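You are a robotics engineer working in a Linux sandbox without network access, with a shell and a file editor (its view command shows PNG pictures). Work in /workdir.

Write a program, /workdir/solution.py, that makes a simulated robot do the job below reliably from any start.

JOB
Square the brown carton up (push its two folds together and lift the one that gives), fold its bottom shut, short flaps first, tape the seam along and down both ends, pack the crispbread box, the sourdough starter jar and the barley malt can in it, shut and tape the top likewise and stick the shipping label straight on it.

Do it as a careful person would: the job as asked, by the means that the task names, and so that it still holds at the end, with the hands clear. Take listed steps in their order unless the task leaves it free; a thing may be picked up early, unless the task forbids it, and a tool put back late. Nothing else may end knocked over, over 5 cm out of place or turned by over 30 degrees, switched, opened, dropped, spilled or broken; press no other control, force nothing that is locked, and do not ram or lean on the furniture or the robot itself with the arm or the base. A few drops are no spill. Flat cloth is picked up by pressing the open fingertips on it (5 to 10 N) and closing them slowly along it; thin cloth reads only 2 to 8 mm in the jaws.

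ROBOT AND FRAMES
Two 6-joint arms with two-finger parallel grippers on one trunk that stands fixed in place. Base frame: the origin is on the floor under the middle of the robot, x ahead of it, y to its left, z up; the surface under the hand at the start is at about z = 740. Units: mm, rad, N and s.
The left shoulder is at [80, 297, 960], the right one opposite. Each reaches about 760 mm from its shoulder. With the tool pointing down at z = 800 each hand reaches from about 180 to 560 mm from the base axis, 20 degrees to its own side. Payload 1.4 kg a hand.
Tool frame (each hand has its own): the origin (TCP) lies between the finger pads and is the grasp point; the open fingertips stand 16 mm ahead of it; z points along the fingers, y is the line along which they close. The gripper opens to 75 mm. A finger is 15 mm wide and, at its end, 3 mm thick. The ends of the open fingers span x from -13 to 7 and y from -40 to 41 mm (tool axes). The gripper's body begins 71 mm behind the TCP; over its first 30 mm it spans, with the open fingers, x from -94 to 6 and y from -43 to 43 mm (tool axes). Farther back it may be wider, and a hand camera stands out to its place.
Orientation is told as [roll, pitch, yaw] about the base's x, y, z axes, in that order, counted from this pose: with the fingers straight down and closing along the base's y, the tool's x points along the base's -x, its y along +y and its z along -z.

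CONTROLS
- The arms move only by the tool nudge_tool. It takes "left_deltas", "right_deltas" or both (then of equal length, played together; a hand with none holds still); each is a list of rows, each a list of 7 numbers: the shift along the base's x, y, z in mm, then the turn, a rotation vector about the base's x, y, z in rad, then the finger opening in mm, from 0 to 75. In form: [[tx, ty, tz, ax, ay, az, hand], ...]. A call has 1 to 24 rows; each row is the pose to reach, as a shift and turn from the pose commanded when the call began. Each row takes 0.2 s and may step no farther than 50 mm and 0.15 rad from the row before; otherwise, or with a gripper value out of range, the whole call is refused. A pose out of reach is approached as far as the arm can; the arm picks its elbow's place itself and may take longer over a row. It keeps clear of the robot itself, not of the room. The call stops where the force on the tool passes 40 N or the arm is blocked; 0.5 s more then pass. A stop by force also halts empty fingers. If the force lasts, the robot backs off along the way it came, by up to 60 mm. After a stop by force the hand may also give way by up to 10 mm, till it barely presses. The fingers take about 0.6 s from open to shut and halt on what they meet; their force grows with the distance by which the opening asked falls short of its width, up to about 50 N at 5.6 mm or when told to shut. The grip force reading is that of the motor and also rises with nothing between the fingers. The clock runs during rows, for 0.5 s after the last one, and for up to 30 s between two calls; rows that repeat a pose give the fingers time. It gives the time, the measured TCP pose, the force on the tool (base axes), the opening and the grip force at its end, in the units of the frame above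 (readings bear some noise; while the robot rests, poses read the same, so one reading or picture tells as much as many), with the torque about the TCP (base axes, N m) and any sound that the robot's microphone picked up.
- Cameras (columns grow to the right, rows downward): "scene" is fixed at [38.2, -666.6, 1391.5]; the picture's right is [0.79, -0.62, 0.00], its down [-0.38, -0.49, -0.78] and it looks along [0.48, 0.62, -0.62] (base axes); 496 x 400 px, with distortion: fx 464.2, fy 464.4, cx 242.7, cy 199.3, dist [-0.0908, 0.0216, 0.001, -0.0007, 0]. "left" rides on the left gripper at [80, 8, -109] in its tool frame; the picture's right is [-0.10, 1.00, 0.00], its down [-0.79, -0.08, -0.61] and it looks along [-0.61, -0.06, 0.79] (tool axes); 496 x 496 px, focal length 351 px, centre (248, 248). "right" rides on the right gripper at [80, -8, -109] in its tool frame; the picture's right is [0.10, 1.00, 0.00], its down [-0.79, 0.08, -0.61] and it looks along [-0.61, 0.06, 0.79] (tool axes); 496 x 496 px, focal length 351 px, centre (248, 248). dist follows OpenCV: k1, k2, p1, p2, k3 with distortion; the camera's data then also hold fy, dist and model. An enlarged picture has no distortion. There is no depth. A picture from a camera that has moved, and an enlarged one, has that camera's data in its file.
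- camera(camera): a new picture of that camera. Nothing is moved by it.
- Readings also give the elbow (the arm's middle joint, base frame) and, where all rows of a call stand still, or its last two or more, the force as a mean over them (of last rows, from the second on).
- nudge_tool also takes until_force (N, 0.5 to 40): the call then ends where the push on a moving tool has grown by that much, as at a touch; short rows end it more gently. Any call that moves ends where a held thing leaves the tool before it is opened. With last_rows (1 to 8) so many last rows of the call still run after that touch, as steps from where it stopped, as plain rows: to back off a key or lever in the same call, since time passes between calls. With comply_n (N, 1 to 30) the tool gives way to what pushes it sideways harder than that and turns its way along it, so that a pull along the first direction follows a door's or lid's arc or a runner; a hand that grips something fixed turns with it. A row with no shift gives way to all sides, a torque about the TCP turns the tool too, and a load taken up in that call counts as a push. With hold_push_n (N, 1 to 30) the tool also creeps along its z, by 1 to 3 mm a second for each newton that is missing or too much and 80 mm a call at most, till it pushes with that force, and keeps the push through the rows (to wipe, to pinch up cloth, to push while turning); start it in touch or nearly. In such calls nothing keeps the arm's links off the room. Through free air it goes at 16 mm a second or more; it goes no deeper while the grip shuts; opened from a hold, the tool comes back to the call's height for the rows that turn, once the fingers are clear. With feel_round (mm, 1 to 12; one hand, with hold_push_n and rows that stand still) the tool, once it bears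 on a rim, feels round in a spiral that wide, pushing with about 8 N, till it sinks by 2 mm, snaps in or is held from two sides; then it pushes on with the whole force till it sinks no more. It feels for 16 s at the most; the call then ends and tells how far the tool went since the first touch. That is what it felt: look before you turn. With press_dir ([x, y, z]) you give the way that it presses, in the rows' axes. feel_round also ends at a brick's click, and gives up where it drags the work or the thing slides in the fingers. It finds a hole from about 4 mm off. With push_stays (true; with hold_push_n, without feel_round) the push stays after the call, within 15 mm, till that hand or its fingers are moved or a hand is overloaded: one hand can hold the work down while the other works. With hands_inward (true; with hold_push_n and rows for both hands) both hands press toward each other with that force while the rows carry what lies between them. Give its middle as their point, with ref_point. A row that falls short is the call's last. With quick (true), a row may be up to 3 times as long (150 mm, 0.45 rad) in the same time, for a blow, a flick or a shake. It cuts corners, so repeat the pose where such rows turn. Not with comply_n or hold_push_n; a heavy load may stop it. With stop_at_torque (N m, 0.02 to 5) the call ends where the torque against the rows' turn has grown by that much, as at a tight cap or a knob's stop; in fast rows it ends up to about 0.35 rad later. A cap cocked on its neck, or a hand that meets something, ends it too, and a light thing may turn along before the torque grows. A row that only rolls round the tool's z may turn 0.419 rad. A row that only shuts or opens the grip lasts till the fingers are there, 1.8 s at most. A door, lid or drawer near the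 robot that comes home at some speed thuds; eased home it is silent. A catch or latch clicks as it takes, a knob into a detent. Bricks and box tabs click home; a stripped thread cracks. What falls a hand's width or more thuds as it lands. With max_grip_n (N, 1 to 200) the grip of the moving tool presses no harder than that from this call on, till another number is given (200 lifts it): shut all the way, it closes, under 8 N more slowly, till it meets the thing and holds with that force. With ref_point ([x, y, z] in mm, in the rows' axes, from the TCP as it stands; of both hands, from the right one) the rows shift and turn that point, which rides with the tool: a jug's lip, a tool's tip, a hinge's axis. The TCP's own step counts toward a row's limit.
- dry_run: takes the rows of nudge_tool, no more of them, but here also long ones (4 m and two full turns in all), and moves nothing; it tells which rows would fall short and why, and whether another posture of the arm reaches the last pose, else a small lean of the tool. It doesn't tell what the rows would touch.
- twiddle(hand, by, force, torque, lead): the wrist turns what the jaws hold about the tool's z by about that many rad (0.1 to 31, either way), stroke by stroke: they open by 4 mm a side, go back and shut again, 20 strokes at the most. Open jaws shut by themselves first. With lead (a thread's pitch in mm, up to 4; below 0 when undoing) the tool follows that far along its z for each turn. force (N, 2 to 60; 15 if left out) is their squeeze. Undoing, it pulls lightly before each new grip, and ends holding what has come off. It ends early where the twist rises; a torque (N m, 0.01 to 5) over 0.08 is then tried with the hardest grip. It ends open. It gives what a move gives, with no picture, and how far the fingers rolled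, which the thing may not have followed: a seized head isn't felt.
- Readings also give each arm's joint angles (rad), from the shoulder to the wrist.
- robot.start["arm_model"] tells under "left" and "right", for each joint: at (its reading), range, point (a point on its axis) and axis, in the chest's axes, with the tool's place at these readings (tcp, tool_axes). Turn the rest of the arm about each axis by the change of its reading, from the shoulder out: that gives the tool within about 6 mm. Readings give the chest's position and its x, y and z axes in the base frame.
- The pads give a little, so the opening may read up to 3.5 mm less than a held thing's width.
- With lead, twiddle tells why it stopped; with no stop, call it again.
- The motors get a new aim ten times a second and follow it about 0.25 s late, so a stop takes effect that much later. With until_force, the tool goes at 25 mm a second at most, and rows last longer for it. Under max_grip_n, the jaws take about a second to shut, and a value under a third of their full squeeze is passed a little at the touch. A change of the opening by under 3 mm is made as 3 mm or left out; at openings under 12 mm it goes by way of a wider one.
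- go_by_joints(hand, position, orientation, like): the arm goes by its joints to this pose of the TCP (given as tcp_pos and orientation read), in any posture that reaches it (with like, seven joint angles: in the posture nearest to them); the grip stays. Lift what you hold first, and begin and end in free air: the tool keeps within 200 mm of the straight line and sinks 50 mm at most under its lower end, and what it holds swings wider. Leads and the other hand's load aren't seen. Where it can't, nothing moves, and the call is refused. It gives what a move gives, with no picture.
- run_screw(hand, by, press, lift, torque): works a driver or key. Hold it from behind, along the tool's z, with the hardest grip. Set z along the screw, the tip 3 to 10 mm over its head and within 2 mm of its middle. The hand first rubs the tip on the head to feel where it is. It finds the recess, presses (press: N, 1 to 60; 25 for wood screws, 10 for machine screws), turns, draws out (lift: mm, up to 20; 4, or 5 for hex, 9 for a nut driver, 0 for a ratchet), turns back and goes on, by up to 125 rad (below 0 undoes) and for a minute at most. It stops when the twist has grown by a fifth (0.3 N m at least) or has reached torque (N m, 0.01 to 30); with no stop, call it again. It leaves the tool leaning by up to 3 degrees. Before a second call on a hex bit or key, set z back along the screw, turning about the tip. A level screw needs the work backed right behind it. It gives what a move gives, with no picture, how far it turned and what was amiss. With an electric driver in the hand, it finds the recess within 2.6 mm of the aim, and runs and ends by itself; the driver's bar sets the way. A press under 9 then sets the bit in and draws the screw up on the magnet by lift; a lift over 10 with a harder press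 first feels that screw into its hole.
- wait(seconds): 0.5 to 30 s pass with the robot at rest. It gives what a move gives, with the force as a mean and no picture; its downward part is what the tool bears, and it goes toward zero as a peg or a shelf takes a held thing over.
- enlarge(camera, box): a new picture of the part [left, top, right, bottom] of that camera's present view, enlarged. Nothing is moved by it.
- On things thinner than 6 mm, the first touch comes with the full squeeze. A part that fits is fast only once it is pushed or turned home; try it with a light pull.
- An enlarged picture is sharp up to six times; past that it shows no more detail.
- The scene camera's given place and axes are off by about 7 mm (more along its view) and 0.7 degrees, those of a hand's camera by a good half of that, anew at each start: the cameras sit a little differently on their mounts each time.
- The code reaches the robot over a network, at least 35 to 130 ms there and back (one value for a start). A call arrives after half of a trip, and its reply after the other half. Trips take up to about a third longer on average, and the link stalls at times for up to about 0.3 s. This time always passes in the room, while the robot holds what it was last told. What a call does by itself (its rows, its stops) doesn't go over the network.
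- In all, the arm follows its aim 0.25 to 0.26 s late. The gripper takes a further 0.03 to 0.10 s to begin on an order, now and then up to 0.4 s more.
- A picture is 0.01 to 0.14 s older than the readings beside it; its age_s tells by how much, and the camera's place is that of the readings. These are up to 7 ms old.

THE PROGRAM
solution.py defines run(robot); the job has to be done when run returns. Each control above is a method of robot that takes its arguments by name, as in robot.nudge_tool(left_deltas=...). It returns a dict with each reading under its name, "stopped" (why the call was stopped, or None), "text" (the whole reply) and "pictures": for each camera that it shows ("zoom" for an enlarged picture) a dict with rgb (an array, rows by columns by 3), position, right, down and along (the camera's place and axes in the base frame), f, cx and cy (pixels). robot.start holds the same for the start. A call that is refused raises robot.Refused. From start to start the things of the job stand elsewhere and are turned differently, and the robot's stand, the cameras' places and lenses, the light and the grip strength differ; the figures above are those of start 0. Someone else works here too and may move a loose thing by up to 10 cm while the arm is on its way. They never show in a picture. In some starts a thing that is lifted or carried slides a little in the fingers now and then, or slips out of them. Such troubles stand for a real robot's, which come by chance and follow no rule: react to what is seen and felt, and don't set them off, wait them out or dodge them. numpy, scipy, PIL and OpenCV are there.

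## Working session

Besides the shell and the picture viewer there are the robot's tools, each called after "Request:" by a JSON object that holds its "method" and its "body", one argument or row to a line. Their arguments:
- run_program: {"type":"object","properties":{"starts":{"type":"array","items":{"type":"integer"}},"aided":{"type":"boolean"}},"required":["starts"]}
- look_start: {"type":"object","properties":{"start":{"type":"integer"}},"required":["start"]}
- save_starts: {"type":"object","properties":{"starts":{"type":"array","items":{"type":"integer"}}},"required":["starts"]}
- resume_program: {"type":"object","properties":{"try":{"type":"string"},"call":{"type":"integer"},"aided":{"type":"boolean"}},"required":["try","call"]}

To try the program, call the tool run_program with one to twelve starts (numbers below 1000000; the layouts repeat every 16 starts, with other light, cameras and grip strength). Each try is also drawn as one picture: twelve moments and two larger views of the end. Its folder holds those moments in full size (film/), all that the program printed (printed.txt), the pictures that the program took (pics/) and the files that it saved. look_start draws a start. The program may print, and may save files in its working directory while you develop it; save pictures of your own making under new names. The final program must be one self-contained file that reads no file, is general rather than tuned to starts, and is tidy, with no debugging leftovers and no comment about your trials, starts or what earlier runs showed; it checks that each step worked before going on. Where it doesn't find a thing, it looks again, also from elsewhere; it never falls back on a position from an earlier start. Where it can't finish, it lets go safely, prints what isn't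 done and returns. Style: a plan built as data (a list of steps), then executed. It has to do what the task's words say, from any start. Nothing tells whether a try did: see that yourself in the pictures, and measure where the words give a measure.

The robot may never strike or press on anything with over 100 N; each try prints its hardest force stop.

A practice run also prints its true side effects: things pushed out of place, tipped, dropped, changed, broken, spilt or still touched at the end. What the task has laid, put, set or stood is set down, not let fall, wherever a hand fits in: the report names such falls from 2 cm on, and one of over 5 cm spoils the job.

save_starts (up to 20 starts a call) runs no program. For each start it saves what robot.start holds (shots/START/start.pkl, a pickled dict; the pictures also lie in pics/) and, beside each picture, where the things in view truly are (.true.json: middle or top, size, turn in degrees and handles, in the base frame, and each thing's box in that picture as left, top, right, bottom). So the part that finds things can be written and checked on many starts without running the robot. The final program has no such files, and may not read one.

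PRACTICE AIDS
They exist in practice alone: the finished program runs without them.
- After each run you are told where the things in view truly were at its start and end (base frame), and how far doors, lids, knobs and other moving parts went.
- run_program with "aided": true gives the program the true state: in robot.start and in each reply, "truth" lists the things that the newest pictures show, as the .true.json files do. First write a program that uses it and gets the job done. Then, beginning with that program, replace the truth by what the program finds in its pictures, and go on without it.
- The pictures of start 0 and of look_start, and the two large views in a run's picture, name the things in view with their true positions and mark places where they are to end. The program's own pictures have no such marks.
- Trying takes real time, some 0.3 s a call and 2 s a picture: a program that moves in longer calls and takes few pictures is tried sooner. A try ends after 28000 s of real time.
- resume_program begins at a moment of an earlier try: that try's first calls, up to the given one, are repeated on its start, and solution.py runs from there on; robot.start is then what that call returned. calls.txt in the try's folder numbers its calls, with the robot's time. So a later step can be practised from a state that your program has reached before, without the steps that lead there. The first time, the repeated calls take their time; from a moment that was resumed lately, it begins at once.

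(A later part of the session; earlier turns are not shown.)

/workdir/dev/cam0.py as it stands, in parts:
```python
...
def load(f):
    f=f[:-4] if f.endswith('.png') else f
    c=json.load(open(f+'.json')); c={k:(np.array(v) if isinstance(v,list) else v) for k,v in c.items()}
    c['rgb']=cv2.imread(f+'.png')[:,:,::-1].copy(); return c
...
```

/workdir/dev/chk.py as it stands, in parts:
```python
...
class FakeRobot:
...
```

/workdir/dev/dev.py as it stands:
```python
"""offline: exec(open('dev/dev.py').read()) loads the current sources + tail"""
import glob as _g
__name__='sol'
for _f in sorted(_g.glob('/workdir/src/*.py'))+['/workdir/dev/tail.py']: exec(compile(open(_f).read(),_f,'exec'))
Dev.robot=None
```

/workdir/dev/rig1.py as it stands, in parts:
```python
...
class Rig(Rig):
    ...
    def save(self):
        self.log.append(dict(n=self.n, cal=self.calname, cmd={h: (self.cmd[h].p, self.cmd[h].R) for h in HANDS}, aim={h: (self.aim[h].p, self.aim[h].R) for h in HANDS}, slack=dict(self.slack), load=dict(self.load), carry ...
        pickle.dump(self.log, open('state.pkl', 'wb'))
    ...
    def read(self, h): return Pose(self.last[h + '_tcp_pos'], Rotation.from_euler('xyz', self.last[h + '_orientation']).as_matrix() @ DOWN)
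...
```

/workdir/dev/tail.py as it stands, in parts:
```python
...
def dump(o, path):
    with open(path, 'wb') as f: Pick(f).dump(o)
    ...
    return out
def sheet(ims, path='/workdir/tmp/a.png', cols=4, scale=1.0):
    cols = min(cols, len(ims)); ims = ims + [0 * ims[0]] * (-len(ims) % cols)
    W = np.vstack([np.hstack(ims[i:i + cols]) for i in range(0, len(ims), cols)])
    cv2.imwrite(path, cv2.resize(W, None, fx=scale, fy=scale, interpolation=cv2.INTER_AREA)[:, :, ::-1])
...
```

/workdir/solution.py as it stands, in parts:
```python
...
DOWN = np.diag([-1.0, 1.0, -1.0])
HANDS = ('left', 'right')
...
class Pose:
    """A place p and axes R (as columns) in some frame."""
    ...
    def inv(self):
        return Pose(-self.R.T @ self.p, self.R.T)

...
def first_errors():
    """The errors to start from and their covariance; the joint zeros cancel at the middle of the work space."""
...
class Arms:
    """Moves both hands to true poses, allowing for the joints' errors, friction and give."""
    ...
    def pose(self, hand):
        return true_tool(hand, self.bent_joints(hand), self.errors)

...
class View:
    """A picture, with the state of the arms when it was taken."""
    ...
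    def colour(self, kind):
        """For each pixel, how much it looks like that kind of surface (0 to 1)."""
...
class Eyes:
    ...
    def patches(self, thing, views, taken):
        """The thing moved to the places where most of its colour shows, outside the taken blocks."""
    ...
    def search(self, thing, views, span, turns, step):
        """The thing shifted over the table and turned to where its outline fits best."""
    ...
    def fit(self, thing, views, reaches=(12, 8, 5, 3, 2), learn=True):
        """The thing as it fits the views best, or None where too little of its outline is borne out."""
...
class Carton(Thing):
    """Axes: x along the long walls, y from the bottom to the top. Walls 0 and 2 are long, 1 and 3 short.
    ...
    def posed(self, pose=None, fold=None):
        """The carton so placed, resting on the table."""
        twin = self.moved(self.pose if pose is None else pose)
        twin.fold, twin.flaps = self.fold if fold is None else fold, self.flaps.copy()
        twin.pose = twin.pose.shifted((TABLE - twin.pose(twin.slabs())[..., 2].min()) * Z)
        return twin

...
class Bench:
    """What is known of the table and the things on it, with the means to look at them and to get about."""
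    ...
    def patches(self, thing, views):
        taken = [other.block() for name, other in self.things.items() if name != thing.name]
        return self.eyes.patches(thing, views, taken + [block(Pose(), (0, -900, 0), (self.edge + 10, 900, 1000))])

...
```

```bash
cd /workdir && cat src/30_vision.py; cat dev/chk.py; sed -n 1,30p runs/128_start150/calls.txt | cut -c1-200
```

```text
# ---------------------------------------------------------------- pictures

FINGER = np.vstack([box_corners((-12, -2, 15), (7, 6, 19)), box_corners((-30, -2, -56), (8, 25, -50)),
                    box_corners((-82, -2, -71), (8, 30, -66))])


def band(inner, outer):
    """A filter that takes the mean between two radii, on a grid of 10 mm."""
    radius = np.hypot(*np.mgrid[-110:111:10, -110:111:10])
    inside = (inner <= radius) & (radius < outer)
    return inside / inside.sum()


RING = band(45, 68) - 0.7 * band(0, 30) - 0.4 * band(85, 110)


def ramp(values, none, full):
    return np.clip((values - none) / (full - none), 0, 1)


def sample(image, uv, outside=0.0):
    """Values of a picture at places (..., 2)."""
    flat = (uv.reshape(-1, 2) - 0.5).astype(np.float32)
    flat = np.pad(flat, ((0, 256 - len(flat) % 256), (0, 0))).reshape(-1, 256, 2)
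    values = cv2.remap(image, flat, None, cv2.INTER_LINEAR, borderValue=outside)
    return values.reshape(-1, *image.shape[2:])[:uv.size // 2].reshape(uv.shape[:-1] + image.shape[2:])


class View:
    """A picture, with the state of the arms when it was taken."""

    def __init__(self, arms, camera, picture, whites):
        self.camera = camera
        self.rgb = cv2.GaussianBlur(np.asarray(picture['rgb'], np.float32), (0, 0), 0.7) + 4
        self.size = vec(*self.rgb.shape[1::-1])
        self.focal, self.centre = picture['f'], vec(picture['cx'], picture['cy'])
        left, _, right = np.linalg.svd(np.column_stack([picture[k] for k in ('right', 'down', 'along')]))
        self.told = Pose(picture['position'], left @ right)
        self.joints = {hand: arms.bent_joints(hand) for hand in HANDS}
        self.gaps = {hand: arms.opening(hand) for hand in HANDS}
        self.shake = np.zeros(6) + 1e-6
        if camera in HANDS:
            self.told = arms.reading(camera).inv() * self.told
            self.shake = vec(0.7, 0.7, 0.7, 0.002, 0.002, 0.002) * (1 + norm(arms.goal[camera].force) / 3)
        self.whites, self.maps, self.brightness = whites, {}, None
        self.add_white(self.eye(arms.errors))

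    def add_white(self, eye):
        """The table's colour, where enough of it shows, goes to this camera's list."""
        spots = np.array([(x, y, TABLE) for x in range(330, 640, 8) for y in range(-420, 420, 8)])
        colours = sample(self.rgb, self.pixels(eye, spots)[0], math.nan)
        colours = colours[np.isfinite(colours[:, 0]) & (colours[:, 1] > 70)]
        if len(colours) > 150:
            blue = colours[:, 2]
            white = np.median(colours[(blue >= np.percentile(blue, 65)) & (blue <= np.percentile(blue, 90))], 0)
            if white[0] < 1.55 * white[2]:
                self.whites.setdefault(self.camera, []).append(white)
                self.brightness = white[1]

    def eye(self, errors):
        """The camera's true pose."""
        own = errors[ERROR_SLOT[self.camera]]
        if self.camera == 'scene':
            return displaced(self.told, own)
        return true_tool(self.camera, self.joints[self.camera], errors) * displaced(self.told, own[12:])

    def eye_by_errors(self, errors):
        """How the camera shifts and turns with each unknown error."""
        change = np.zeros((6, len(errors)))
        if self.camera == 'scene':
            change[:, ERROR_SLOT['scene']] = np.eye(6)
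        else:
            q = self.joints[self.camera] + errors[ERROR_SLOT[self.camera]][:6]
            place, by_foot = footing(self.camera, errors).inv()(self.eye(errors).p), np.eye(6)
            by_foot[:3, 3:] = -skew(place - FOOT[self.camera])
            change[:, ERROR_SLOT[self.camera]] = np.hstack(
                [jacobian(self.camera, q, place), by_foot, np.kron(np.eye(2), tool_at(self.camera, q).R)])
        return change

    def pixels(self, eye, points):
        seen = eye.inv()(points)
        return self.centre + self.focal * seen[..., :2] / np.maximum(seen[..., 2:], 1.0), seen[..., 2]

    def colour(self, kind):
        """For each pixel, how much it looks like that kind of surface (0 to 1)."""
        if not self.maps:
            white = np.median(self.whites.get(self.camera, [vec(205, 192, 174)]), 0)
            white = white * (self.brightness or white[1]) / white[1]
            red, green, blue = np.moveaxis(np.log(self.rgb / white).astype(np.float32), 2, 0)
            u, v, light = red - green, green - blue, np.exp(green)
            warm, off = (0.48 * u + 0.875 * v) / 0.33, np.abs(0.875 * u - 0.48 * v)
            plain = ramp(np.hypot(u, v), 0.24, 0.14)
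            maps = {
                'card': ramp(warm, 0.15, 0.9) * ramp(off, 0.25, 0.15) * ramp(light, 0.08, 0.16),
                'orange': ramp(warm, 0.7, 1.9) * ramp(off, 0.4, 0.25),
                'red': ramp(u - 0.5 * v, 0.12, 0.65),
                'green': ramp(-u, 0.06, 0.33) * ramp(v, -0.08, 0.0),
                'blue': ramp(-v - 0.3 * u, 0.12, 0.4),
                'dark': plain * ramp(light, 0.7, 0.45),
                'pale': ramp(light, 0.45, 0.85) * ramp(np.hypot(u, v), 0.26, 0.12),
                'light': light}
            self.maps = {name: values.astype(np.float16) for name, values in maps.items()}
        return self.maps[kind].astype(np.float32)

    def hidden(self, errors, depth, screens=()):
        """1 where the robot or a screen (the corners of a convex part) may stand in front of something at that depth."""
        eye, mask = self.eye(errors), np.zeros(self.rgb.shape[:2], np.float32)
        for corners in screens:
            uv, far = self.pixels(eye, corners)
            if far.min() > 20 and far.mean() < depth:
                cv2.fillConvexPoly(mask, cv2.convexHull(uv.astype(np.int32)), 1.0)
        for hand in HANDS:
            if hand == self.camera:
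                mask[int(0.73 * len(mask)):] = 1
                for side in (1, -1):
                    finger = (FINGER + self.gaps[hand] / 2 * Y) * (1, side, 1)
                    uv = self.pixels(eye, true_tool(hand, self.joints[hand], errors)(finger))[0]
                    cv2.fillConvexPoly(mask, cv2.convexHull(uv.astype(np.int32)), 1.0)
            else:
                q = self.joints[hand] + errors[ERROR_SLOT[hand]][:6]
                middles, radii = arm_balls(hand, q, hand_balls(hand, self.gaps[hand]))
                for uv, far, radius in zip(*self.pixels(eye, footing(hand, errors)(middles)), radii):
                    if radius < far < depth + 100:
                        cv2.circle(mask, tuple(int(k) for k in uv), int(self.focal * (radius + 3) / far), 1.0, -1)
        return mask


class Outline:
    """Spots along the outline of convex parts in a view: each lies on the edge between two corners.

    A 'blank' part only hides the outline of others; a 'pale' one is drawn on top of them.
    """

    def __init__(self, view, eye, parts, spacing):
        corners = np.vstack([corners for _, corners in parts])
        uv, depth = view.pixels(eye, corners)
        cover = np.zeros(view.rgb.shape[:2], np.float32)
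        spots, first = [np.zeros((0, 6))], 0
        for number, (kind, own) in enumerate(parts):
            index, first = np.arange(first, first + len(own)), first + len(own)
            if (depth[index].max() if kind == 'blank' else depth[index].min()) < 20:
                continue
            ring = index[cv2.convexHull(uv[index].astype(np.float32), returnPoints=False)[:, 0]]
            cv2.fillConvexPoly(cover, np.round(16 * (uv[ring] - 0.5)).astype(np.int32), 1.0, shift=4)
            if kind == 'blank':
                continue
            sides = uv[np.roll(ring, -1)] - uv[ring]
            lengths = np.linalg.norm(sides, axis=1) + 1e-9
            along = np.arange(spacing / 2, lengths.sum(), spacing)
            side = np.searchsorted(np.cumsum(lengths), along)
            share = 1 - (np.cumsum(lengths)[side] - along) / lengths[side]
            outward = sides[side, ::-1] * (1, -1) / lengths[side, None]
            spots.append(np.column_stack([ring[side], np.roll(ring, -1)[side], share, outward, 0 * side + number]))
        spots = np.vstack(spots)
        start, end, share = spots[:, 0].astype(int), spots[:, 1].astype(int), spots[:, 2]
        self.uv = uv[start] + share[:, None] * (uv[end] - uv[start])
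        kinds = np.array([kind for kind, _ in parts])[spots[:, 5].astype(int)]
        covered = np.maximum(*(sample(cover, self.uv + k * spots[:, 3:5]) for k in (2.0, 4.0)))
        keep = (covered < 0.3) | (kinds == 'pale')
        share = share * depth[start] / (share * depth[start] + (1 - share) * depth[end])
        self.start, self.end, self.share, self.uv = start[keep], end[keep], share[keep, None], self.uv[keep]
        self.outward, self.kinds, self.depth = spots[keep, 3:5], kinds[keep], float(np.mean(depth))

    def points(self, corners):
        return corners[self.start] + self.share * (corners[self.end] - corners[self.start])

    def measure(self, view, hidden, reach):
        """Where the colour ends along each spot's normal: the pixel, whether it was found, whether it could be."""
        width = max(6, int(reach))
        offsets = np.arange(-2 * math.ceil(reach) - width, 2 * math.ceil(reach) + width + 1) / 2
        places = self.uv[:, None] + offsets[:, None] * self.outward[:, None]
        profile = np.zeros(places.shape[:2])
        for kind in set(self.kinds):
            profile[self.kinds == kind] = sample(view.colour(kind), places[self.kinds == kind])
        sums = [np.cumsum(values, 1) for values in (profile, sample(hidden, places, 1.0))]
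        inner, outer = sums[0][:, width:-width] - sums[0][:, :-2 * width], sums[0][:, 2 * width:] - sums[0][:, width:-width]
        blind = sums[1][:, 2 * width:] - sums[1][:, :-2 * width] > 0.5
        middles = offsets[width:-width] + 0.25
        step = (inner - outer) / width
        best = np.argmax(np.where(blind, -1, step) - 0.15 * np.abs(middles) / reach, 1)
        rows, at = np.arange(len(best)), np.clip(best, 1, len(middles) - 2)
        before, here, after = (step[rows, at + k] for k in (-1, 0, 1))
        found = (here > 0.4) & ~blind[rows, at] & (at == best)
        fine = np.clip(0.25 * (after - before) / np.maximum(2 * here - before - after, 1e-3), -0.5, 0.5)
        return self.uv + (middles[at] + fine)[:, None] * self.outward, found, ~blind[:, len(middles) // 2] | found


class Eyes:
    """Finds things by their outlines, and learns the arms' and cameras' errors while it does."""

    def __init__(self, arms, things):
        self.arms, self.things = arms, things
        self.scene = {k: v for k, v in arms.robot.start['pictures']['scene'].items() if k != 'rgb'}
        self.frame = arms.robot.start['pictures']['scene']['rgb'].shape[1::-1]
        self.whites = {}

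    def hand_view(self, hand):
        return View(self.arms, hand, self.arms.call('camera', camera=hand)['pictures'][hand], self.whites)

    def scene_view(self, point, width):
        """The scene camera's view of a patch that wide round a point."""
        seen = [np.dot(point - vec(*self.scene['position']), self.scene[k]) for k in ('right', 'down', 'along')]
        size = np.minimum(self.scene['f'] * width / seen[2], self.frame)
        middle = vec(self.scene['cx'], self.scene['cy']) + self.scene['f'] * vec(*seen[:2]) / seen[2]
        corner = np.clip(middle - size / 2, 0, self.frame - size)
        reply = self.arms.call('enlarge', camera='scene', box=[int(k) for k in (*corner, *(corner + size))])
        return View(self.arms, 'scene', reply['pictures']['zoom'], self.whites)

    def screens(self, thing):
        """The parts of other things that are high enough to hide some of this one."""
        lowest = min(corners[:, 2].min() for _, corners in thing.parts())
        return [corners for other in self.things.values() if other.name != thing.name
                for _, corners in other.parts() if corners[:, 2].max() > lowest + 15]

    def patches(self, thing, views, taken):
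        """The thing moved to the places where most of its colour shows, outside the taken blocks."""
        (kind, corners), framing = thing.parts()[0], 'pale' in dict(thing.parts())
        height = corners[:, 2].max() if framing else corners[:, 2].mean()
        grid = np.array([[(x, y, height) for y in range(-620, 621, 10)] for x in range(220, 860, 10)])
        shade = np.nan_to_num(self.shade(views, grid, kind))
        for other in taken:
            shade *= off_block(grid[..., None, :], 0, *other) > 10
        shade = cv2.filter2D(shade, -1, RING) if framing else cv2.GaussianBlur(shade, (0, 0), min(6.0, thing.girth / 120))
        for _ in range(4):
            place = grid[np.unravel_index(np.argmax(shade), shade.shape)]
            shade[np.linalg.norm(grid - place, axis=-1) < 90] = -1
            yield thing.moved(Pose(level(place, thing.pose.p[2]), thing.pose.R))

    def search(self, thing, views, span, turns, step):
        """The thing shifted over the table and turned to where its outline fits best."""
        ticks = np.arange(-span, span + 1, step)
        shifts = np.array([(x, y, 0.0) for x in ticks for y in ticks])
        scores = np.zeros((len(turns), len(shifts)))
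        for view in views:
            eye, soft = view.eye(self.arms.errors), {}
            depth = float(view.pixels(eye, thing.pose.p)[1])
            if depth < 60:
                continue
            width = max(2.0, 0.8 * step * view.focal / depth)
            shown = 1 - view.hidden(self.arms.errors, depth, self.screens(thing))
            for row, angle in zip(scores, turns):
                parts = thing.moved(thing.pose.turned(Z, angle)).parts()
                outline = Outline(view, eye, parts, max(width, thing.girth / 70 * view.focal / depth))
                uv = view.pixels(eye, shifts[:, None] + outline.points(np.vstack([c for _, c in parts])))[0]
                for kind in set(outline.kinds):
                    if kind not in soft:
                        soft[kind] = cv2.GaussianBlur((view.colour(kind) - 0.5) * shown, (0, 0), width / 2)
                    own = outline.kinds == kind
                    inner, outer = (sample(soft[kind], uv[:, own] + k * width * outline.outward[own]) for k in (-1, 1))
                    row += np.minimum(inner, -outer).clip(-0.15, None).sum(1) / len(own)
        angle, shift = np.unravel_index(np.argmax(scores), scores.shape)
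        return thing.moved(thing.pose.turned(Z, turns[angle]).shifted(shifts[shift]))

    def fit(self, thing, views, reaches=(12, 8, 5, 3, 2), learn=True):
        """The thing as it fits the views best, or None where too little of its outline is borne out."""
        own, known = len(thing.spread), len(self.arms.errors)
        x = np.zeros(own + known + 6 * len(views))
        prior = np.diag(np.concatenate([thing.spread, np.ones(known)] + [view.shake for view in views]) ** -2.0)
        prior[own:own + known, own:own + known] = np.linalg.inv(self.arms.doubt)
        hidden = {}

        def corners_at(values):
            return np.vstack([corners for _, corners in thing.varied(values).parts()])

        for reach in reaches:
            errors, corners = self.arms.errors + x[own:own + known], corners_at(x[:own])
            parts = thing.varied(x[:own]).parts()
            by_own = np.stack([(corners_at(x[:own] + 0.01 * e) - corners) / 0.01 for e in np.eye(own)], -1)
            sights, could = [], 0
            for number, view in enumerate(views):
                slot = slice(own + known + 6 * number, own + known + 6 * number + 6)
                eye = view.eye(errors)
                eye = Pose(eye.p + x[slot][:3], from_rotvec(x[slot][3:]) @ eye.R)
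                outline = Outline(view, eye, parts, 5.0)
                if not len(outline.uv) or outline.depth < 60:
                    continue
                if number not in hidden:
                    hidden[number] = view.hidden(errors, outline.depth, self.screens(thing))
                scale = view.focal / outline.depth
                pixels, found, visible = outline.measure(view, hidden[number], max(2.0, reach * scale))
                points = outline.points(corners)
                uv, depth = view.pixels(eye, points)
                slant = np.sum((uv - view.centre) * outline.outward, 1) / view.focal
                pull = np.column_stack([outline.outward, -slant]) @ eye.R.T * (view.focal / depth[:, None])
                by_eye = np.hstack([-pull, np.cross(pull, points - eye.p)])
                rows = np.zeros((len(uv), len(x)))
                moves = by_own[outline.start] + outline.share[..., None] * (by_own[outline.end] - by_own[outline.start])
                rows[:, :own] = np.einsum('nk,nkp->np', pull, moves)
                rows[:, own:own + known], rows[:, slot] = by_eye @ view.eye_by_errors(errors), by_eye
                noise = max(0.7, 0.6 * scale, reach * scale / 4)
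                sights.append(np.column_stack([rows, np.sum((pixels - uv) * outline.outward, 1)])[found] / noise)
                could += visible.sum()
            sights = np.vstack(sights + [np.zeros((0, len(x) + 1))])
            rows, misses, change = sights[:, :-1], sights[:, -1], np.zeros(len(x))
            for softness in (9, 4, 2, 1.5, 1.5):
                weights = 0.15 / (1 + (misses - rows @ change) ** 2 / softness)
                knowledge = prior + rows.T @ (weights[:, None] * rows)
                change = np.linalg.solve(knowledge, rows.T @ (weights * misses) - prior @ x)
            x += change
        borne_out = np.sum(np.abs(misses - rows @ change) < 2.5)
        doubt = np.linalg.inv(knowledge)
        fitted = thing.varied(x[:own])
        fitted.match, fitted.support, fitted.doubt = borne_out / max(could, 1), borne_out, np.sqrt(np.diag(doubt)[:own])
        if borne_out < min(20, thing.girth / 18) or fitted.match < thing.least_match:
            return None
        if learn:
            self.arms.errors = self.arms.errors + x[own:own + known]
            self.arms.doubt = doubt[own:own + known, own:own + known] + np.diag((0.01 * ERROR_SIZE) ** 2)
        return fitted

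    def shade(self, views, points, kind):
        """How much each point looks like that kind of surface, as a mean over the views that show it."""
        total, count = np.zeros(points.shape[:-1]), np.zeros(points.shape[:-1])
        for view in views:
            eye = view.eye(self.arms.errors)
            uv, depth = view.pixels(eye, points)
            shown = (depth > 60) & (sample(view.hidden(self.arms.errors, depth.mean()), uv, 1.0) < 0.5)
            total, count = total + shown * sample(view.colour(kind), uv), count + shown
        return np.where(count > 0, total / np.maximum(count, 1), math.nan)
"""offline helpers: fake bench and stage checks"""
exec(open('/workdir/dev/dev.py').read())
class FakeRobot:
    start = pickle.load(open('/workdir/shots/4/start.pkl', 'rb'))
def fake(edge=300):
    b = Bench(FakeRobot()); b.edge = edge; b.ends = (-450, 450); b.site = vec(450, 0, TABLE); return b
def upside(psi, x=450, y=0, flaps=None):
    c = Carton().posed(Pose((x, y, 866), turn(Z, psi) @ np.column_stack([X, -Z, Y])), 90)
    if flaps is not None: c.flaps[BOTTOM] = flaps
    return c
def upright(psi, x=450, y=0, flaps=None):
    c = Carton(); c.flaps[BOTTOM] = 90
    if flaps is not None: c.flaps[TOP] = flaps
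    return c.posed(Pose((x, y, 794), turn(Z, psi) @ np.column_stack([X, Z, -Y])), 90)
def parts(b, hand, way, carton=None, other=None):
    q, room = joints_for(hand, way.pose); gap = way.gap if way.gap is not None else b.arms.gap[hand]
    on = b.arms.on_tool(hand, gap); m, r = arm_balls(hand, q, on); n = len(on)
    keep = np.ones(len(r), bool); keep[[0, 1, 6, 7]] = False
    c = min(off_block(m[keep], r[keep], *k) for k in carton.blocks()) if carton else 99
    room_b = min(off_block(m, r, *k) for k in b.blocks(['carton']))
    body = min(min(off_block(m[:n], r[:n], *k) for k in BODY), off_balls(m[:n], r[:n], m[n:n + 7], r[n:n + 7]))
    arm = 99 if other is None else off_balls(m, r, *arm_balls(OTHER[hand], joints_for(OTHER[hand], other.pose)[0], b.arms.on_tool(OTHER[hand], other.gap or 0)))
    return room, c, room_b, body, arm, q
def check(b, stages, cartons=None):
    last = {}
    for i, s in enumerate(stages):
        last.update(s); c = cartons[i] if isinstance(cartons, list) else cartons; out = []
        for h, w in s.items():
            p = parts(b, h, w, c, last.get(OTHER[h])); out.append('%s %s room %.2f box %.0f env %.0f body %.0f arm %.0f' % (h[0], w.pose(TIP).round().astype(int), *p[:5]))
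        print(i, ' | '.join(out))
def scores(b, hand, poses, carton, gap=0, blocks=None):
    """vectorised: room, box, env, body for many poses"""
    qr = [joints_for(hand, p) for p in poses]; q = np.array([a for a, _ in qr]); room = np.array([r for _, r in qr])
    on = b.arms.on_tool(hand, gap); m, r = arm_balls(hand, q, on); n = len(on)
    keep = np.ones(len(r), bool); keep[[0, 6]] = False
    box = np.min([off_block(m[:, keep], r[keep], *k) for k in carton.blocks()], 0) if carton else 99 + 0 * room
    env = np.min([off_block(m, r, *k) for k in b.blocks(['carton'])], 0)
    body = np.minimum(np.min([off_block(m[:, :n], r[:n], *k) for k in BODY], 0), off_balls(m[:, :n], r[:n], m[:, n:n + 7], r[n:n + 7]))
    return np.column_stack([room, box, env, body])
def best_axes(b, hand, stations, grid, gap=0, local=TIP, top=5, wb=3.0):
    """stations: (point, rotation applied to R0, carton)"""
    Rs = [down(*g) for g in grid]; S = None
    for point, Q, c in stations:
        s = scores(b, hand, [placed(point, Q @ R, local) for R in Rs], c, gap); S = s if S is None else np.minimum(S, s)
    val = np.min([S[:, 0] * 100, S[:, 1] * wb + 10, S[:, 2], S[:, 3] - 10], 0)
    return [(round(val[i]), tuple(grid[i]), S[i].round(2).tolist()) for i in np.argsort(-val)[:top]]
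def state(run, k):
    Dev.robot = FakeRobot()
    b, Dev.n, Dev.truth = undump(glob.glob(f'/workdir/runs/{run}*/step{k}.pkl')[0]); refresh(b); return b
def cmd_sep(b, stages):
    """separation of the arms at the commanded poses"""
    last = {}; out = []
    for s in stages:
        last.update(s)
        if len(last) < 2: continue
        B = []
        for h in HANDS:
            w = last[h]; q = b.arms.command_for(h, b.arms.joints(h, w.pose)[0], w, np.zeros(6)); B += list(arm_balls(h, q, b.arms.on_tool(h, w.gap or 0)))
        out.append(int(off_balls(*B)))
    return out
def still(stage): return {h: Way(w.pose, w.gap) for h, w in stage.items()}
def both_sep(b, stages): return list(map(min, zip(cmd_sep(b, stages), cmd_sep(b, [still(s) for s in stages]))))
import json
from PIL import Image
def views_at(run, k, n=3, back=0):
    """the bench at the start of step k and the last n pictures before it (arms must not have moved since)"""
    b = state(run, k); d = glob.glob(f'/workdir/runs/{run}*')[0]
    calls = [int(l.split()[0]) for l in open(d + '/calls.txt') if l.split()[-1] in ('camera', 'enlarge')]
    fs = [p for p in sorted(glob.glob(d + '/pics/*.png'), key=lambda p: int(os.path.basename(p).split('_')[0])) if not os.path.basename(p).startswith('000')]
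    got = [f for c, f in zip(calls[::-1], fs[::-1]) if c <= Dev.n][:n][::-1]; out = []
    for f in got:
        j = json.load(open(f[:-4] + '.json')); j['rgb'] = np.array(Image.open(f).convert('RGB')); cam = f[:-4].split('_')[-1]
        out.append(View(b.arms, 'scene' if cam == 'zoom' else cam, j, b.eyes.whites))
    Dev.arms = b.arms; Dev.sheets = False
    return b, out
def views_of(run, k, last, n=3, gaps=None):
    """the bench of step k, with the hands where the n pictures up to call `last` were taken"""
    b = state(run, k); d = glob.glob(f'/workdir/runs/{run}*')[0]
    calls = [int(l.split()[0]) for l in open(d + '/calls.txt') if l.split()[-1] in ('camera', 'enlarge')]
    fs = [p for p in sorted(glob.glob(d + '/pics/*.png'), key=lambda p: int(os.path.basename(p).split('_')[0])) if not os.path.basename(p).startswith('000')]
    got = [f for c, f in zip(calls[::-1], fs[::-1]) if c <= last][:n][::-1]; js = []
    for f in got:
        j = json.load(open(f[:-4] + '.json')); j['rgb'] = np.array(Image.open(f).convert('RGB')); cam = f[:-4].split('_')[-1]; js.append((cam, j))
        if cam in HANDS:
            s = SIDE[cam]; l, _, r = np.linalg.svd(np.column_stack([j[k] for k in ('right', 'down', 'along')])); C = Pose(j['position'], l @ r)
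            a0 = Arms(FakeRobot()); mount = View(a0, cam, FakeRobot.start['pictures'][cam], {}).told
            T = C * mount.inv(); b.arms.reply = dict(b.arms.reply)
            b.arms.reply[cam + '_tcp_pos'] = T.p; b.arms.reply[cam + '_orientation'] = Rotation.from_matrix(T.R @ DOWN).as_euler('xyz')
            if gaps: b.arms.reply[cam + '_finger_gap'] = gaps[cam]
    Dev.arms = b.arms; Dev.sheets = False
    return b, [View(b.arms, 'scene' if c == 'zoom' else c, j, b.eyes.whites) for c, j in js]
def survey_views(run):
    d = glob.glob(f'/workdir/runs/{run}*')[0]
    calls = [(int(l.split()[0]), l.split()[-1]) for l in open(d + '/calls.txt') if l[0].isdigit()]
    views, i = [], 0
    while len(views) < 15:
        if calls[i][1] == 'camera':
            n = 3 if len(views) == 2 else 2
            b, v = views_of(run, 1, calls[i + n - 1][0], n, dict(left=75, right=75)); views += v; i += n
        else: i += 1
    return state(run, 1), views
1 3.5 s nudge_tool
2 3.6 s camera
3 3.7 s camera
4 6.2 s nudge_tool
5 6.2 s camera
6 6.3 s camera
7 6.4 s enlarge
8 10.2 s nudge_tool
9 10.3 s camera
10 10.4 s camera
11 13.9 s nudge_tool
12 14.0 s camera
13 14.1 s camera
14 19.9 s nudge_tool
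15 21.4 s nudge_tool
16 21.4 s camera
17 21.5 s camera
18 24.8 s nudge_tool
19 24.9 s camera
20 25.0 s camera
21 29.0 s nudge_tool
22 29.1 s camera
23 29.2 s camera
24 34.6 s nudge_tool
25 45.8 s nudge_tool
26 47.4 s nudge_tool
27 48.4 s nudge_tool
28 49.8 s nudge_tool
29 51.8 s nudge_tool
30 51.9 s camera
```

```bash
cd /workdir && dev/build >/dev/null; cp solution_122.py solution.py; cat dev/build; cat > dev/cal.py <<'EOF'
exec(open('/workdir/dev/chk.py').read())
def load_survey(run, start_pkl=None, skip=0):
    d = glob.glob(f'/workdir/runs/{run}*')[0]
    class R: start = pickle.load(open(start_pkl or '/workdir/shots/4/start.pkl', 'rb'))
    b = Bench(R()); Dev.robot = R(); Dev.arms = b.arms; Dev.sheets = False
    fs = [p for p in sorted(glob.glob(d + '/pics/*.png'), key=lambda p: int(os.path.basename(p).split('_')[0])) if not os.path.basename(p).startswith('000')][15 * skip:15 * skip + 15]
    a0 = Arms(FakeRobot()); mount = {h: View(a0, h, FakeRobot.start['pictures'][h], {}).told for h in HANDS}
    groups = [fs[0:2], fs[2:5]] + [fs[i:i + 2] for i in range(5, 15, 2)]; views = []
    for g in groups:
        js = []
        for f in g:
            j = json.load(open(f[:-4] + '.json')); j['rgb'] = np.array(Image.open(f).convert('RGB')); cam = f[:-4].split('_')[-1]; js.append((cam, j))
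            if cam in HANDS:
                l, _, r = np.linalg.svd(np.column_stack([j[k] for k in ('right', 'down', 'along')])); T = Pose(j['position'], l @ r) * mount[cam].inv()
                b.arms.reply = dict(b.arms.reply); b.arms.reply[cam + '_tcp_pos'] = T.p; b.arms.reply[cam + '_orientation'] = Rotation.from_matrix(T.R @ DOWN).as_euler('xyz'); b.arms.reply[cam + '_finger_gap'] = 75
        views += [View(b.arms, 'scene' if c == 'zoom' else c, j, b.eyes.whites) for c, j in js]
    return b, views
EOF
cat > tmp/c1.py <<'EOF'
exec(open('/workdir/dev/cal.py').read())
b, views = load_survey('128_start150', '/workdir/shots/150/start.pkl')
arms, eyes, reaches = b.arms, b.eyes, (35, 25, 18, 12, 8, 5, 3, 2, 2)
print({k: np.round(v).tolist() for k, v in eyes.whites.items()})
Carton.least_match = 0.0
for guess in list(eyes.patches(Carton().posed(), views[:5], [])):
    arms.errors, arms.doubt = first_errors()
    s = eyes.search(guess, views[2:5], 96, np.arange(0, 180, 6), 12)
    c = eyes.fit(s, views, reaches)
    print(guess.pose.p.round(), s.pose.p.round(), round(s.pose.yaw), c and (c.pose.p.round(), round(c.pose.yaw), c.match, c.support))
rows = []
for v in views[:7]:
    im = cv2.resize(v.rgb.clip(0, 255).astype(np.uint8), (240, 240)); m = cv2.resize((255 * v.colour('card')).astype(np.uint8), (240, 240))
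    rows.append(np.vstack([im, np.dstack([m] * 3)]))
Image.fromarray(np.hstack(rows)).save('/workdir/tmp/a.png')
EOF
rm -f tmp/a.png; time python3 tmp/c1.py 2>&1 | tail -20
```

```text
#!/usr/bin/env python3
"""build [final] : src/*.py (+ dev/tail.py + dev/exp.py) -> solution.py"""
import glob, sys
s=''.join(open(f).read() for f in sorted(glob.glob('/workdir/src/*.py')))
if 'final' not in sys.argv: s+=open('/workdir/dev/tail.py').read()+open('/workdir/dev/exp.py').read()
open('/workdir/solution.py','w').write(s); compile(s,'solution.py','exec'); print(s.count('\n'),'lines')
{'left': [[214.0, 213.0, 207.0], [226.0, 225.0, 220.0], [205.0, 194.0, 187.0], [195.0, 187.0, 173.0], [210.0, 206.0, 203.0], [207.0, 187.0, 166.0], [223.0, 209.0, 194.0]], 'right': [[205.0, 174.0, 137.0], [170.0, 164.0, 153.0], [215.0, 199.0, 159.0], [222.0, 190.0, 144.0], [216.0, 206.0, 194.0]], 'scene': [[189.0, 180.0, 165.0]]}
[480. -40. 746.] [ 492. -124.  746.] 108 (array([ 489., -123.,  746.]), 109, np.float64(0.35800240673886885), np.int64(595))
[ 500. -130.  746.] [ 500. -118.  746.] 108 (array([ 489., -122.,  746.]), 109, np.float64(0.37889688249400477), np.int64(632))
[570. -70. 746.] [ 498. -118.  746.] 108 (array([ 489., -123.,  746.]), 109, np.float64(0.35710005991611743), np.int64(596))
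[ 410. -100.  746.] [ 494. -124.  746.] 108 (array([ 488., -123.,  746.]), 109, np.float64(0.36467751657625075), np.int64(605))
real	0m10.941s
user	0m13.259s
sys	0m0.258s
```

View /workdir/tmp/a.png

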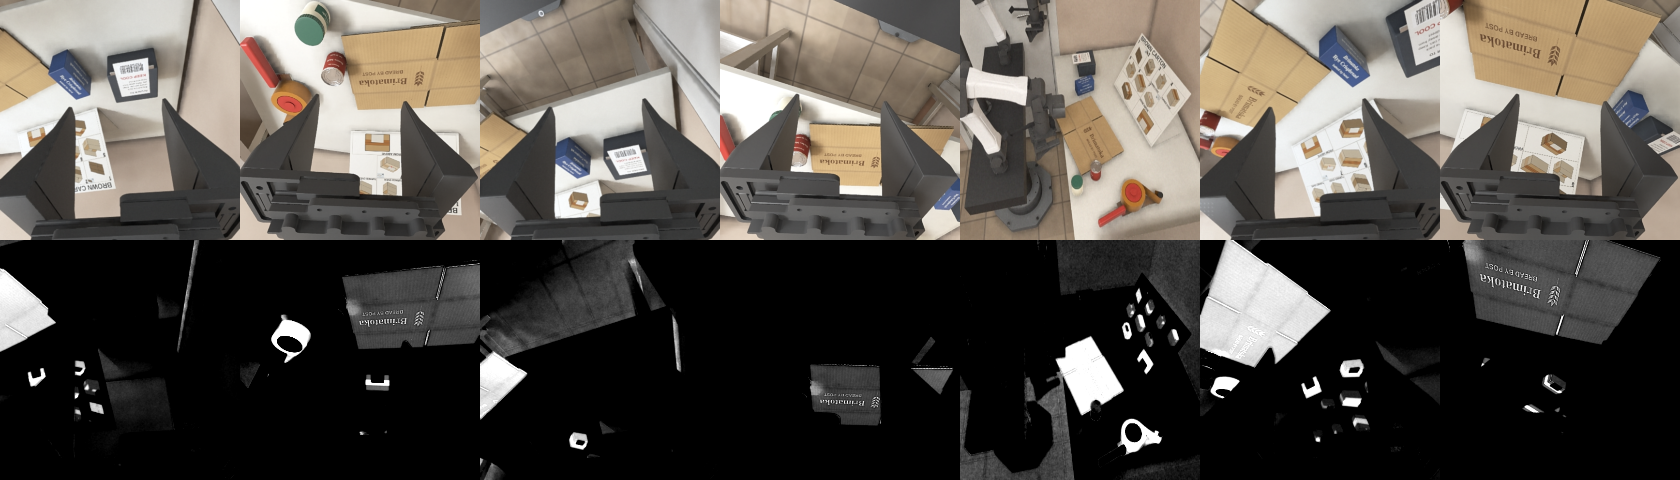

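```bash
cd /workdir && cat > tmp/w.py <<'EOF'
import glob, json, os, sys, pickle, numpy as np, cv2
spots = np.array([(x, y, 740) for x in range(330, 640, 8) for y in range(-420, 420, 8)], float)
out = {}
for d in sys.argv[2:]:
    fs = [p for p in sorted(glob.glob(d + '/pics/*.png'), key=lambda p: int(os.path.basename(p).split('_')[0])) if not os.path.basename(p).startswith('000')]
    W = []
    for i, f in enumerate(fs):
        cam = f[:-4].split('_')[-1]
        if cam == 'zoom' and i > 40: continue
        j = json.load(open(f[:-4] + '.json')); im = cv2.imread(f)[:, :, ::-1]
        R = np.column_stack([j[k] for k in ('right', 'down', 'along')]); s = (spots - j['position']) @ R
        uv = (np.array([j['cx'], j['cy']]) + j['f'] * s[:, :2] / np.maximum(s[:, 2:], 1)).astype(int)
        ok = (uv >= 0).all(1) & (uv[:, 0] < im.shape[1]) & (uv[:, 1] < im.shape[0])
        c = im[uv[ok, 1], uv[ok, 0]].astype(float) + 4; c = c[c[:, 1] > 70]
        if len(c) > 150:
            b = c[:, 2]; w = np.median(c[(b >= np.percentile(b, 65)) & (b <= np.percentile(b, 90))], 0)
            if w[0] < 1.55 * w[2]: W.append((i, cam, w))
    out[d] = W
pickle.dump(out, open(sys.argv[1], 'wb'))
EOF
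(python3 tmp/w.py tmp/w1.pkl runs/128_start* & python3 tmp/w.py tmp/w2.pkl runs/123_start* ; wait)
cat > tmp/w2.py <<'EOF'
import pickle, numpy as np
D = {**pickle.load(open('tmp/w1.pkl', 'rb')), **pickle.load(open('tmp/w2.pkl', 'rb'))}
for d, W in D.items():
    for cam in ('left', 'right'):
        w = np.array([x for i, c, x in W if c == cam]); k = np.array([i for i, c, x in W if c == cam]); t = 100 * np.log(w[:, 0] / w[:, 2])
        print(d[-3:], cam[0], np.sort(t[k < 15]).round().astype(int).tolist(), '| all', len(t), np.percentile(t, (0, 10, 25, 50, 75, 90)).round().astype(int).tolist())
EOF
python3 tmp/w2.py
```

```text
144 l [18, 20, 21, 24, 24, 25] | all 35 [18, 20, 21, 24, 31, 37]
144 r [24, 25, 26, 26, 27, 27, 28] | all 42 [24, 25, 26, 27, 29, 31]
147 l [14, 15, 15, 15, 15, 16, 18] | all 34 [9, 12, 13, 15, 19, 23]
147 r [15, 16, 19, 20, 21, 28] | all 44 [14, 16, 16, 19, 21, 25]
148 l [12, 12, 12, 13, 13, 17, 22] | all 38 [10, 11, 11, 13, 22, 28]
148 r [12, 12, 14, 14, 16, 19, 24] | all 50 [10, 12, 13, 14, 17, 20]
149 l [13, 13, 13, 13, 15, 15, 16] | all 39 [12, 12, 13, 15, 22, 28]
149 r [14, 14, 15, 17, 20, 39] | all 43 [12, 12, 14, 16, 20, 30]
150 l [3, 4, 4, 10, 11, 14, 27] | all 28 [2, 3, 4, 8, 12, 24]
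150 r [11, 11, 31, 35, 44] | all 19 [11, 11, 11, 27, 35, 39]
152 l [8, 8, 9, 9, 9, 9, 19] | all 36 [7, 8, 8, 9, 16, 23]
152 r [10, 11, 11, 13, 42] | all 44 [6, 8, 9, 11, 14, 37]
153 l [10, 20, 20, 20, 25, 28, 38] | all 35 [1, 11, 14, 20, 27, 33]
153 r [20, 20, 22, 23, 25] | all 43 [20, 21, 22, 23, 25, 28]
155 l [8, 8, 8, 8, 9, 10, 11] | all 39 [7, 8, 8, 9, 14, 21]
155 r [7, 8, 8, 8, 8, 9, 9] | all 46 [7, 8, 8, 10, 12, 16]
156 l [14, 16, 17, 18, 18, 19, 20] | all 37 [11, 14, 15, 17, 20, 26]
156 r [15, 15, 16, 17, 18, 18, 26] | all 47 [14, 15, 15, 17, 20, 25]
158 l [13, 14, 15, 15, 15, 15, 15] | all 36 [11, 11, 14, 15, 17, 26]
158 r [14, 16, 16, 17, 17, 19, 25] | all 31 [12, 13, 13, 14, 16, 20]
137 l [19, 22, 22, 23, 24, 27, 39] | all 34 [15, 18, 19, 22, 28, 34]
137 r [24, 24, 25, 25, 27, 38] | all 45 [23, 24, 24, 26, 27, 31]
138 l [6, 8, 11, 15, 19, 19, 19] | all 35 [6, 10, 14, 19, 29, 31]
138 r [4, 5, 5, 6, 6, 6, 8] | all 45 [4, 5, 6, 7, 10, 15]
142 l [12, 15, 15, 15, 15, 16, 16] | all 37 [0, 1, 5, 14, 17, 24]
142 r [9, 10, 12, 12, 12, 15, 16] | all 45 [9, 9, 9, 12, 13, 16]
145 l [11, 11, 11, 13, 14, 15, 37] | all 35 [7, 10, 11, 12, 18, 24]
145 r [17, 17, 18, 18, 18, 19, 20] | all 43 [17, 17, 18, 19, 21, 26]
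146 l [16, 17, 17, 19, 20, 23, 29] | all 39 [14, 14, 15, 18, 22, 27]
146 r [22, 22, 23, 23, 26, 28, 37] | all 43 [20, 22, 23, 24, 26, 28]
151 l [3, 3, 3, 4, 4, 8, 12] | all 35 [0, 0, 1, 3, 11, 12]
151 r [4, 4, 5, 6, 7, 10] | all 43 [2, 3, 4, 5, 8, 10]
154 l [9, 11, 12, 12, 14, 14, 16] | all 38 [6, 11, 12, 15, 23, 31]
154 r [13, 14, 14, 15, 15, 16, 18] | all 41 [13, 13, 14, 16, 18, 23]
157 l [11, 14, 15, 16, 16, 17, 17] | all 43 [6, 11, 12, 14, 17, 29]
157 r [13, 13, 15, 16, 16, 30, 33] | all 45 [13, 14, 14, 16, 19, 28]
161 l [17, 18, 18, 18, 20, 21, 22] | all 37 [15, 17, 17, 18, 22, 30]
161 r [23, 23, 24, 24, 24, 24, 25] | all 47 [21, 23, 24, 25, 27, 32]
167 l [1, 5, 5, 7, 15, 20, 23] | all 33 [0, 2, 3, 5, 13, 16]
167 r [6, 7, 8, 8, 9, 17] | all 42 [0, 5, 6, 7, 10, 11]
```

```bash
cd /workdir && cat src/60_goods.py | sed -n 1,110p; cat src/90_plan.py; grep -n "GUN\b\|RESTINGS" src/40_things.py
```

```text
# ---------------------------------------------------------------- taking and setting down

HOVER = 45.0
# Nearer to the robot than this, a leaning hand has no room to take a thing.
NEAREST = 280.0


def backed_off(pose, distance=HOVER):
    return pose.shifted(-distance * pose.R[:, 2])


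def hand_for(thing):
    return 'left' if thing.pose.p[1] > 0 else 'right'


def grips_on(thing, leans):
    """Tool poses, in the thing's axes, that take it by its top."""
    yaws, shifts = (range(0, 360, 20), (0,)) if thing.round_one else ((0, 180), (0, -22))
    return [Pose(shift * heading(yaw) + (thing.high[2] - 20) * Z, down(yaw, lean))
            for lean in leans for yaw in yaws for shift in shifts]


def grip_ease(bench, hand, thing, grip):
    pose = thing.pose * grip
    return bench.ease([{hand: Way(pose, 75)}, {hand: Way(backed_off(pose), 75)}], without=[thing.name])


def take(bench, hand, thing, grip, gap=75.0):
    """Closes the hand on a thing, after a last look from just above it. Where someone has moved it, it has a new home."""
    arms, expected = bench.arms, thing.pose
    for _ in range(4):
        bench.go({hand: Way(backed_off(thing.pose * grip), gap)})
        seen = bench.look(thing, [hand])
        moved, thing = (seen.pose * grip).gap_to(backed_off(arms.aim(hand), -HOVER)), seen
        if moved[0] < 12 and moved[1] < 0.15:
            break
    else:
        raise Trouble(f'the {thing.name} does not stay put')
    if grip_ease(bench, hand, thing, grip) < -8 and thing.name != GUN.name:
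        raise Trouble(f'there is no room for the fingers at the {thing.name}')
    pose = thing.pose * grip
    arms.run({hand: Way(backed_off(pose, HOVER - 12), pace=12)}, {hand: Way(pose, pace=10, rest=1)})
    arms.settle(hand)
    arms.grip([hand], 0, thing.width, thing.squeeze)
    if not bench.grips(hand, thing):
        raise Trouble(f'the fingers have missed the {thing.name}')
    if thing.name != GUN.name or thing.pose.gap_to(expected)[0] > 20 and expected.gap_to(bench.homes[GUN.name])[0] < 45:
        bench.homes[thing.name] = thing.pose
    bench.hold(hand, thing, arms.pose(hand).inv() * thing.pose)


def set_down(bench, hand, pose, gap=75.0, away=None):
    """Lowers what the hand holds from just above that pose, opens the fingers and draws them away."""
    arms, thing = bench.arms, bench.held[hand]
    tool = pose * thing.pose.inv()
    arms.run({hand: Way(tool.shifted(9 * Z), pace=8)},
             {hand: Way(tool, force=-(1.5 + thing.weight) * Z, at=thing.pose.p, pace=4, rest=2)})
    if arms.tip(hand)[2] > arms.aim(hand)(TIP)[2] + 25:
        raise Trouble(f'the {thing.name} does not go down')
    bench.check_grip(hand)
    bench.release(hand, pose)
    arms.run({hand: Way(tool, gap)})
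    arms.grip([hand], gap)
    arms.run({hand: Way(backed_off(tool, HOVER + 10) if away is None else tool.shifted(away), pace=12)})


def carry_to(bench, hand, pose):
    """Sets what the hand holds down at that pose on the table."""
    thing = bench.held[hand]
    bench.go({hand: pose.shifted(22 * Z) * thing.pose.inv()}, pace=25)
    set_down(bench, hand, pose)
    bench.look((thing.kind.moved(pose) if pose.R[2, 2] > 0.9 else thing.moved(pose)), [hand])


def move_aside(bench, thing, spot):
    """Stands a good upright on that spot."""
    hand = hand_for(thing)
    yaws = range(0, 360, 40) if thing.round_one or not thing.upright else bearing(spot - FOOT[hand]) + vec(0, 180)
    goals = [lying(*level(spot, TABLE - thing.low[2]), yaw) for yaw in yaws]
    grips = grips_on(thing, (5, 20) if thing.upright else (42, 52, 62))
    grips = sorted(grips, key=lambda grip: -min(25.0, grip_ease(bench, hand, thing, grip)))[:8]
    grip, goal = max(itertools.product(grips, goals), key=lambda pair: min(
        grip_ease(bench, hand, thing, pair[0]), grip_ease(bench, hand, thing.moved(pair[1]), pair[0]), 25.0)
        - 3 * pair[1].gap_to(thing.pose)[1])
    take(bench, hand, thing, grip)
    bench.lift(hand, 22)
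    carry_to(bench, hand, goal)


def clear_place(bench):
    """Chooses where to square the carton up, and moves the goods out of the way of that work."""
    def rehearsal(site):
        stages, carton, track = [], bench.carton, [bench.carton]
        while not lies_ready(carton, site):
            moves, cartons = flat_shift(bench.arms, carton, site)
            stages, carton, track = stages + moves, cartons[-1], track + cartons
        return stages + squaring(carton), track

    def merit(site):
        stages, track = rehearsal(site)
        rim = np.vstack([carton.footprint() for carton in track[3:]] + [level(site, TABLE + 5)])
        free = [off_block(rim, 0, *bench.things[name].block()) for name in (GUN.name, FEEDER.name)]
        free.append(bench.ease(stages, without=['carton'] + [good.name for good in GOODS]) + 10)
        return min(*free, 20.0) - 0.02 * abs(site[1] + 30) - 0.06 * abs(site[0] - bench.site[0])

    bench.flat_site = max((bench.site + (x, y, 0) for x in (0, -25, -50) for y in range(-110, 51, 20)
                           if x == 0 or bench.site[0] + x >= bench.edge + 120), key=merit)
    stages, track = rehearsal(bench.flat_site)


# ---------------------------------------------------------------- the plan

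# A step that fails is tried again, beginning `back` steps before it. The job goes on without a step that is not `needed`.
Step = collections.namedtuple('Step', 'name action arguments back needed', defaults=({}, 0, True))
TRIES = 4


def taping(end):
    return [Step(f'fetch the tape gun for the {end}', fetch_gun),
            Step(f'tape the {end}', tape, back=1),
            Step(f'put the tape gun back after the {end}', put_gun_back, needed=end != 'top'),
            Step(f'check the tape on the {end}', check_tape, back=3)]


def clear_hands(bench):
    bench.go(HOME)


PLAN = [
    Step('find the things', survey),
    Step('clear a place for the carton', clear_place),
    Step('lay the carton ready', lay_ready),
    Step('square the carton up', square_up, back=1),
    Step('stand the carton bottom up', tumble, dict(end_up=BOTTOM), back=1),
    Step('fold the short bottom flaps', fold_short_flaps),
    Step('fold the long bottom flaps', fold_long_flaps),
    *taping('bottom'),
    Step('stand the carton upright', tumble, dict(end_up=TOP)),
    Step('pack the jar', pack, dict(good=JAR, hand='right', lean=42, entry=(69, 5, 0), place=(72, 15))),
    Step('push the jar into the corner', corner_jar),
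    Step('pack the can', pack, dict(good=CAN, hand='right', lean=37, entry=(69, -24, 0), place=(56, -20)), back=1),
    Step('pack the crispbread', pack, dict(good=CRISPBREAD, hand='left', lean=16, shift=-33, entry=(-18, 0, -90), place=(-4, 0))),
    Step('fold the top flaps', fold_top_flaps),
    *taping('top'),
    Step('lay the label on the carton', lay_label),
    Step('press the label down', press_label, back=1),
    Step('clear the hands', clear_hands),
]


def recover(bench):
    """After a mishap: frees the hands, and finds out where the carton is and what has slipped from the fingers."""
    arms = bench.arms
    for hand, thing in list(bench.held.items()):
        if thing.weight and not bench.grips(hand, thing):
            bench.release(hand)
            bench.lost[thing.name] = arms.tip(hand)
    arms.ease_off()
    for hand, thing in list(bench.held.items()):
        if thing.name in [good.name for good in GOODS]:
            carry_to(bench, hand, bench.homes[thing.name])
    if bench.ends is not None:
        bench.inspect()
    for name, place in list(bench.lost.items()):
        if name != GUN.name and is_in_carton(bench, RESTINGS[name][0], place):
            bench.packed.add(name)
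        elif not bench.retrieve(name):
            raise Trouble(f'the {name} is not to be seen')
        del bench.lost[name]


def carry_out(bench, plan, mishaps):
    """Works through the plan, and gives the steps that are not done."""
    number, failures, skipped, upset = 0, collections.Counter(), [], False
    while number < len(plan):
        step = plan[number]
        try:
            if upset:
                recover(bench)
            upset = False
            step.action(bench, **step.arguments)
            number += 1
        except mishaps as mishap:
            print(f'Could not {step.name}: {mishap}.')
            failures[number] += 1
            if failures[number] < TRIES:
                number -= step.back * (not upset)
            elif step.needed or bench.held:
                break
            else:
                skipped.append(step)
                bench.lost.clear()
                number += 1
            upset = True
    return skipped + plan[number:]


def put_tool_down(bench):
    if any(thing.name == GUN.name for thing in bench.held.values()):
        put_gun_back(bench)


def run(robot):
    bench, mishaps = Bench(robot), (Trouble, robot.Refused, ValueError, LookupError)
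    left = carry_out(bench, PLAN, mishaps)
    if left:
        for action in (recover, put_tool_down, clear_hands):
            with contextlib.suppress(*mishaps):
                action(bench)
        print('Not done:', '; '.join(step.name for step in left))
    else:
        print('The carton is packed, taped and labelled.')
73:GUN = Thing('tape gun', [('red', box_corners((-153, HANDLE_Y - 10, -16), (-27, HANDLE_Y + 10, 16))),
83:RESTINGS = {GUN.name: [GUN], JAR.name: [JAR, JAR.toppled()], CAN.name: [CAN, CAN.toppled()],
```

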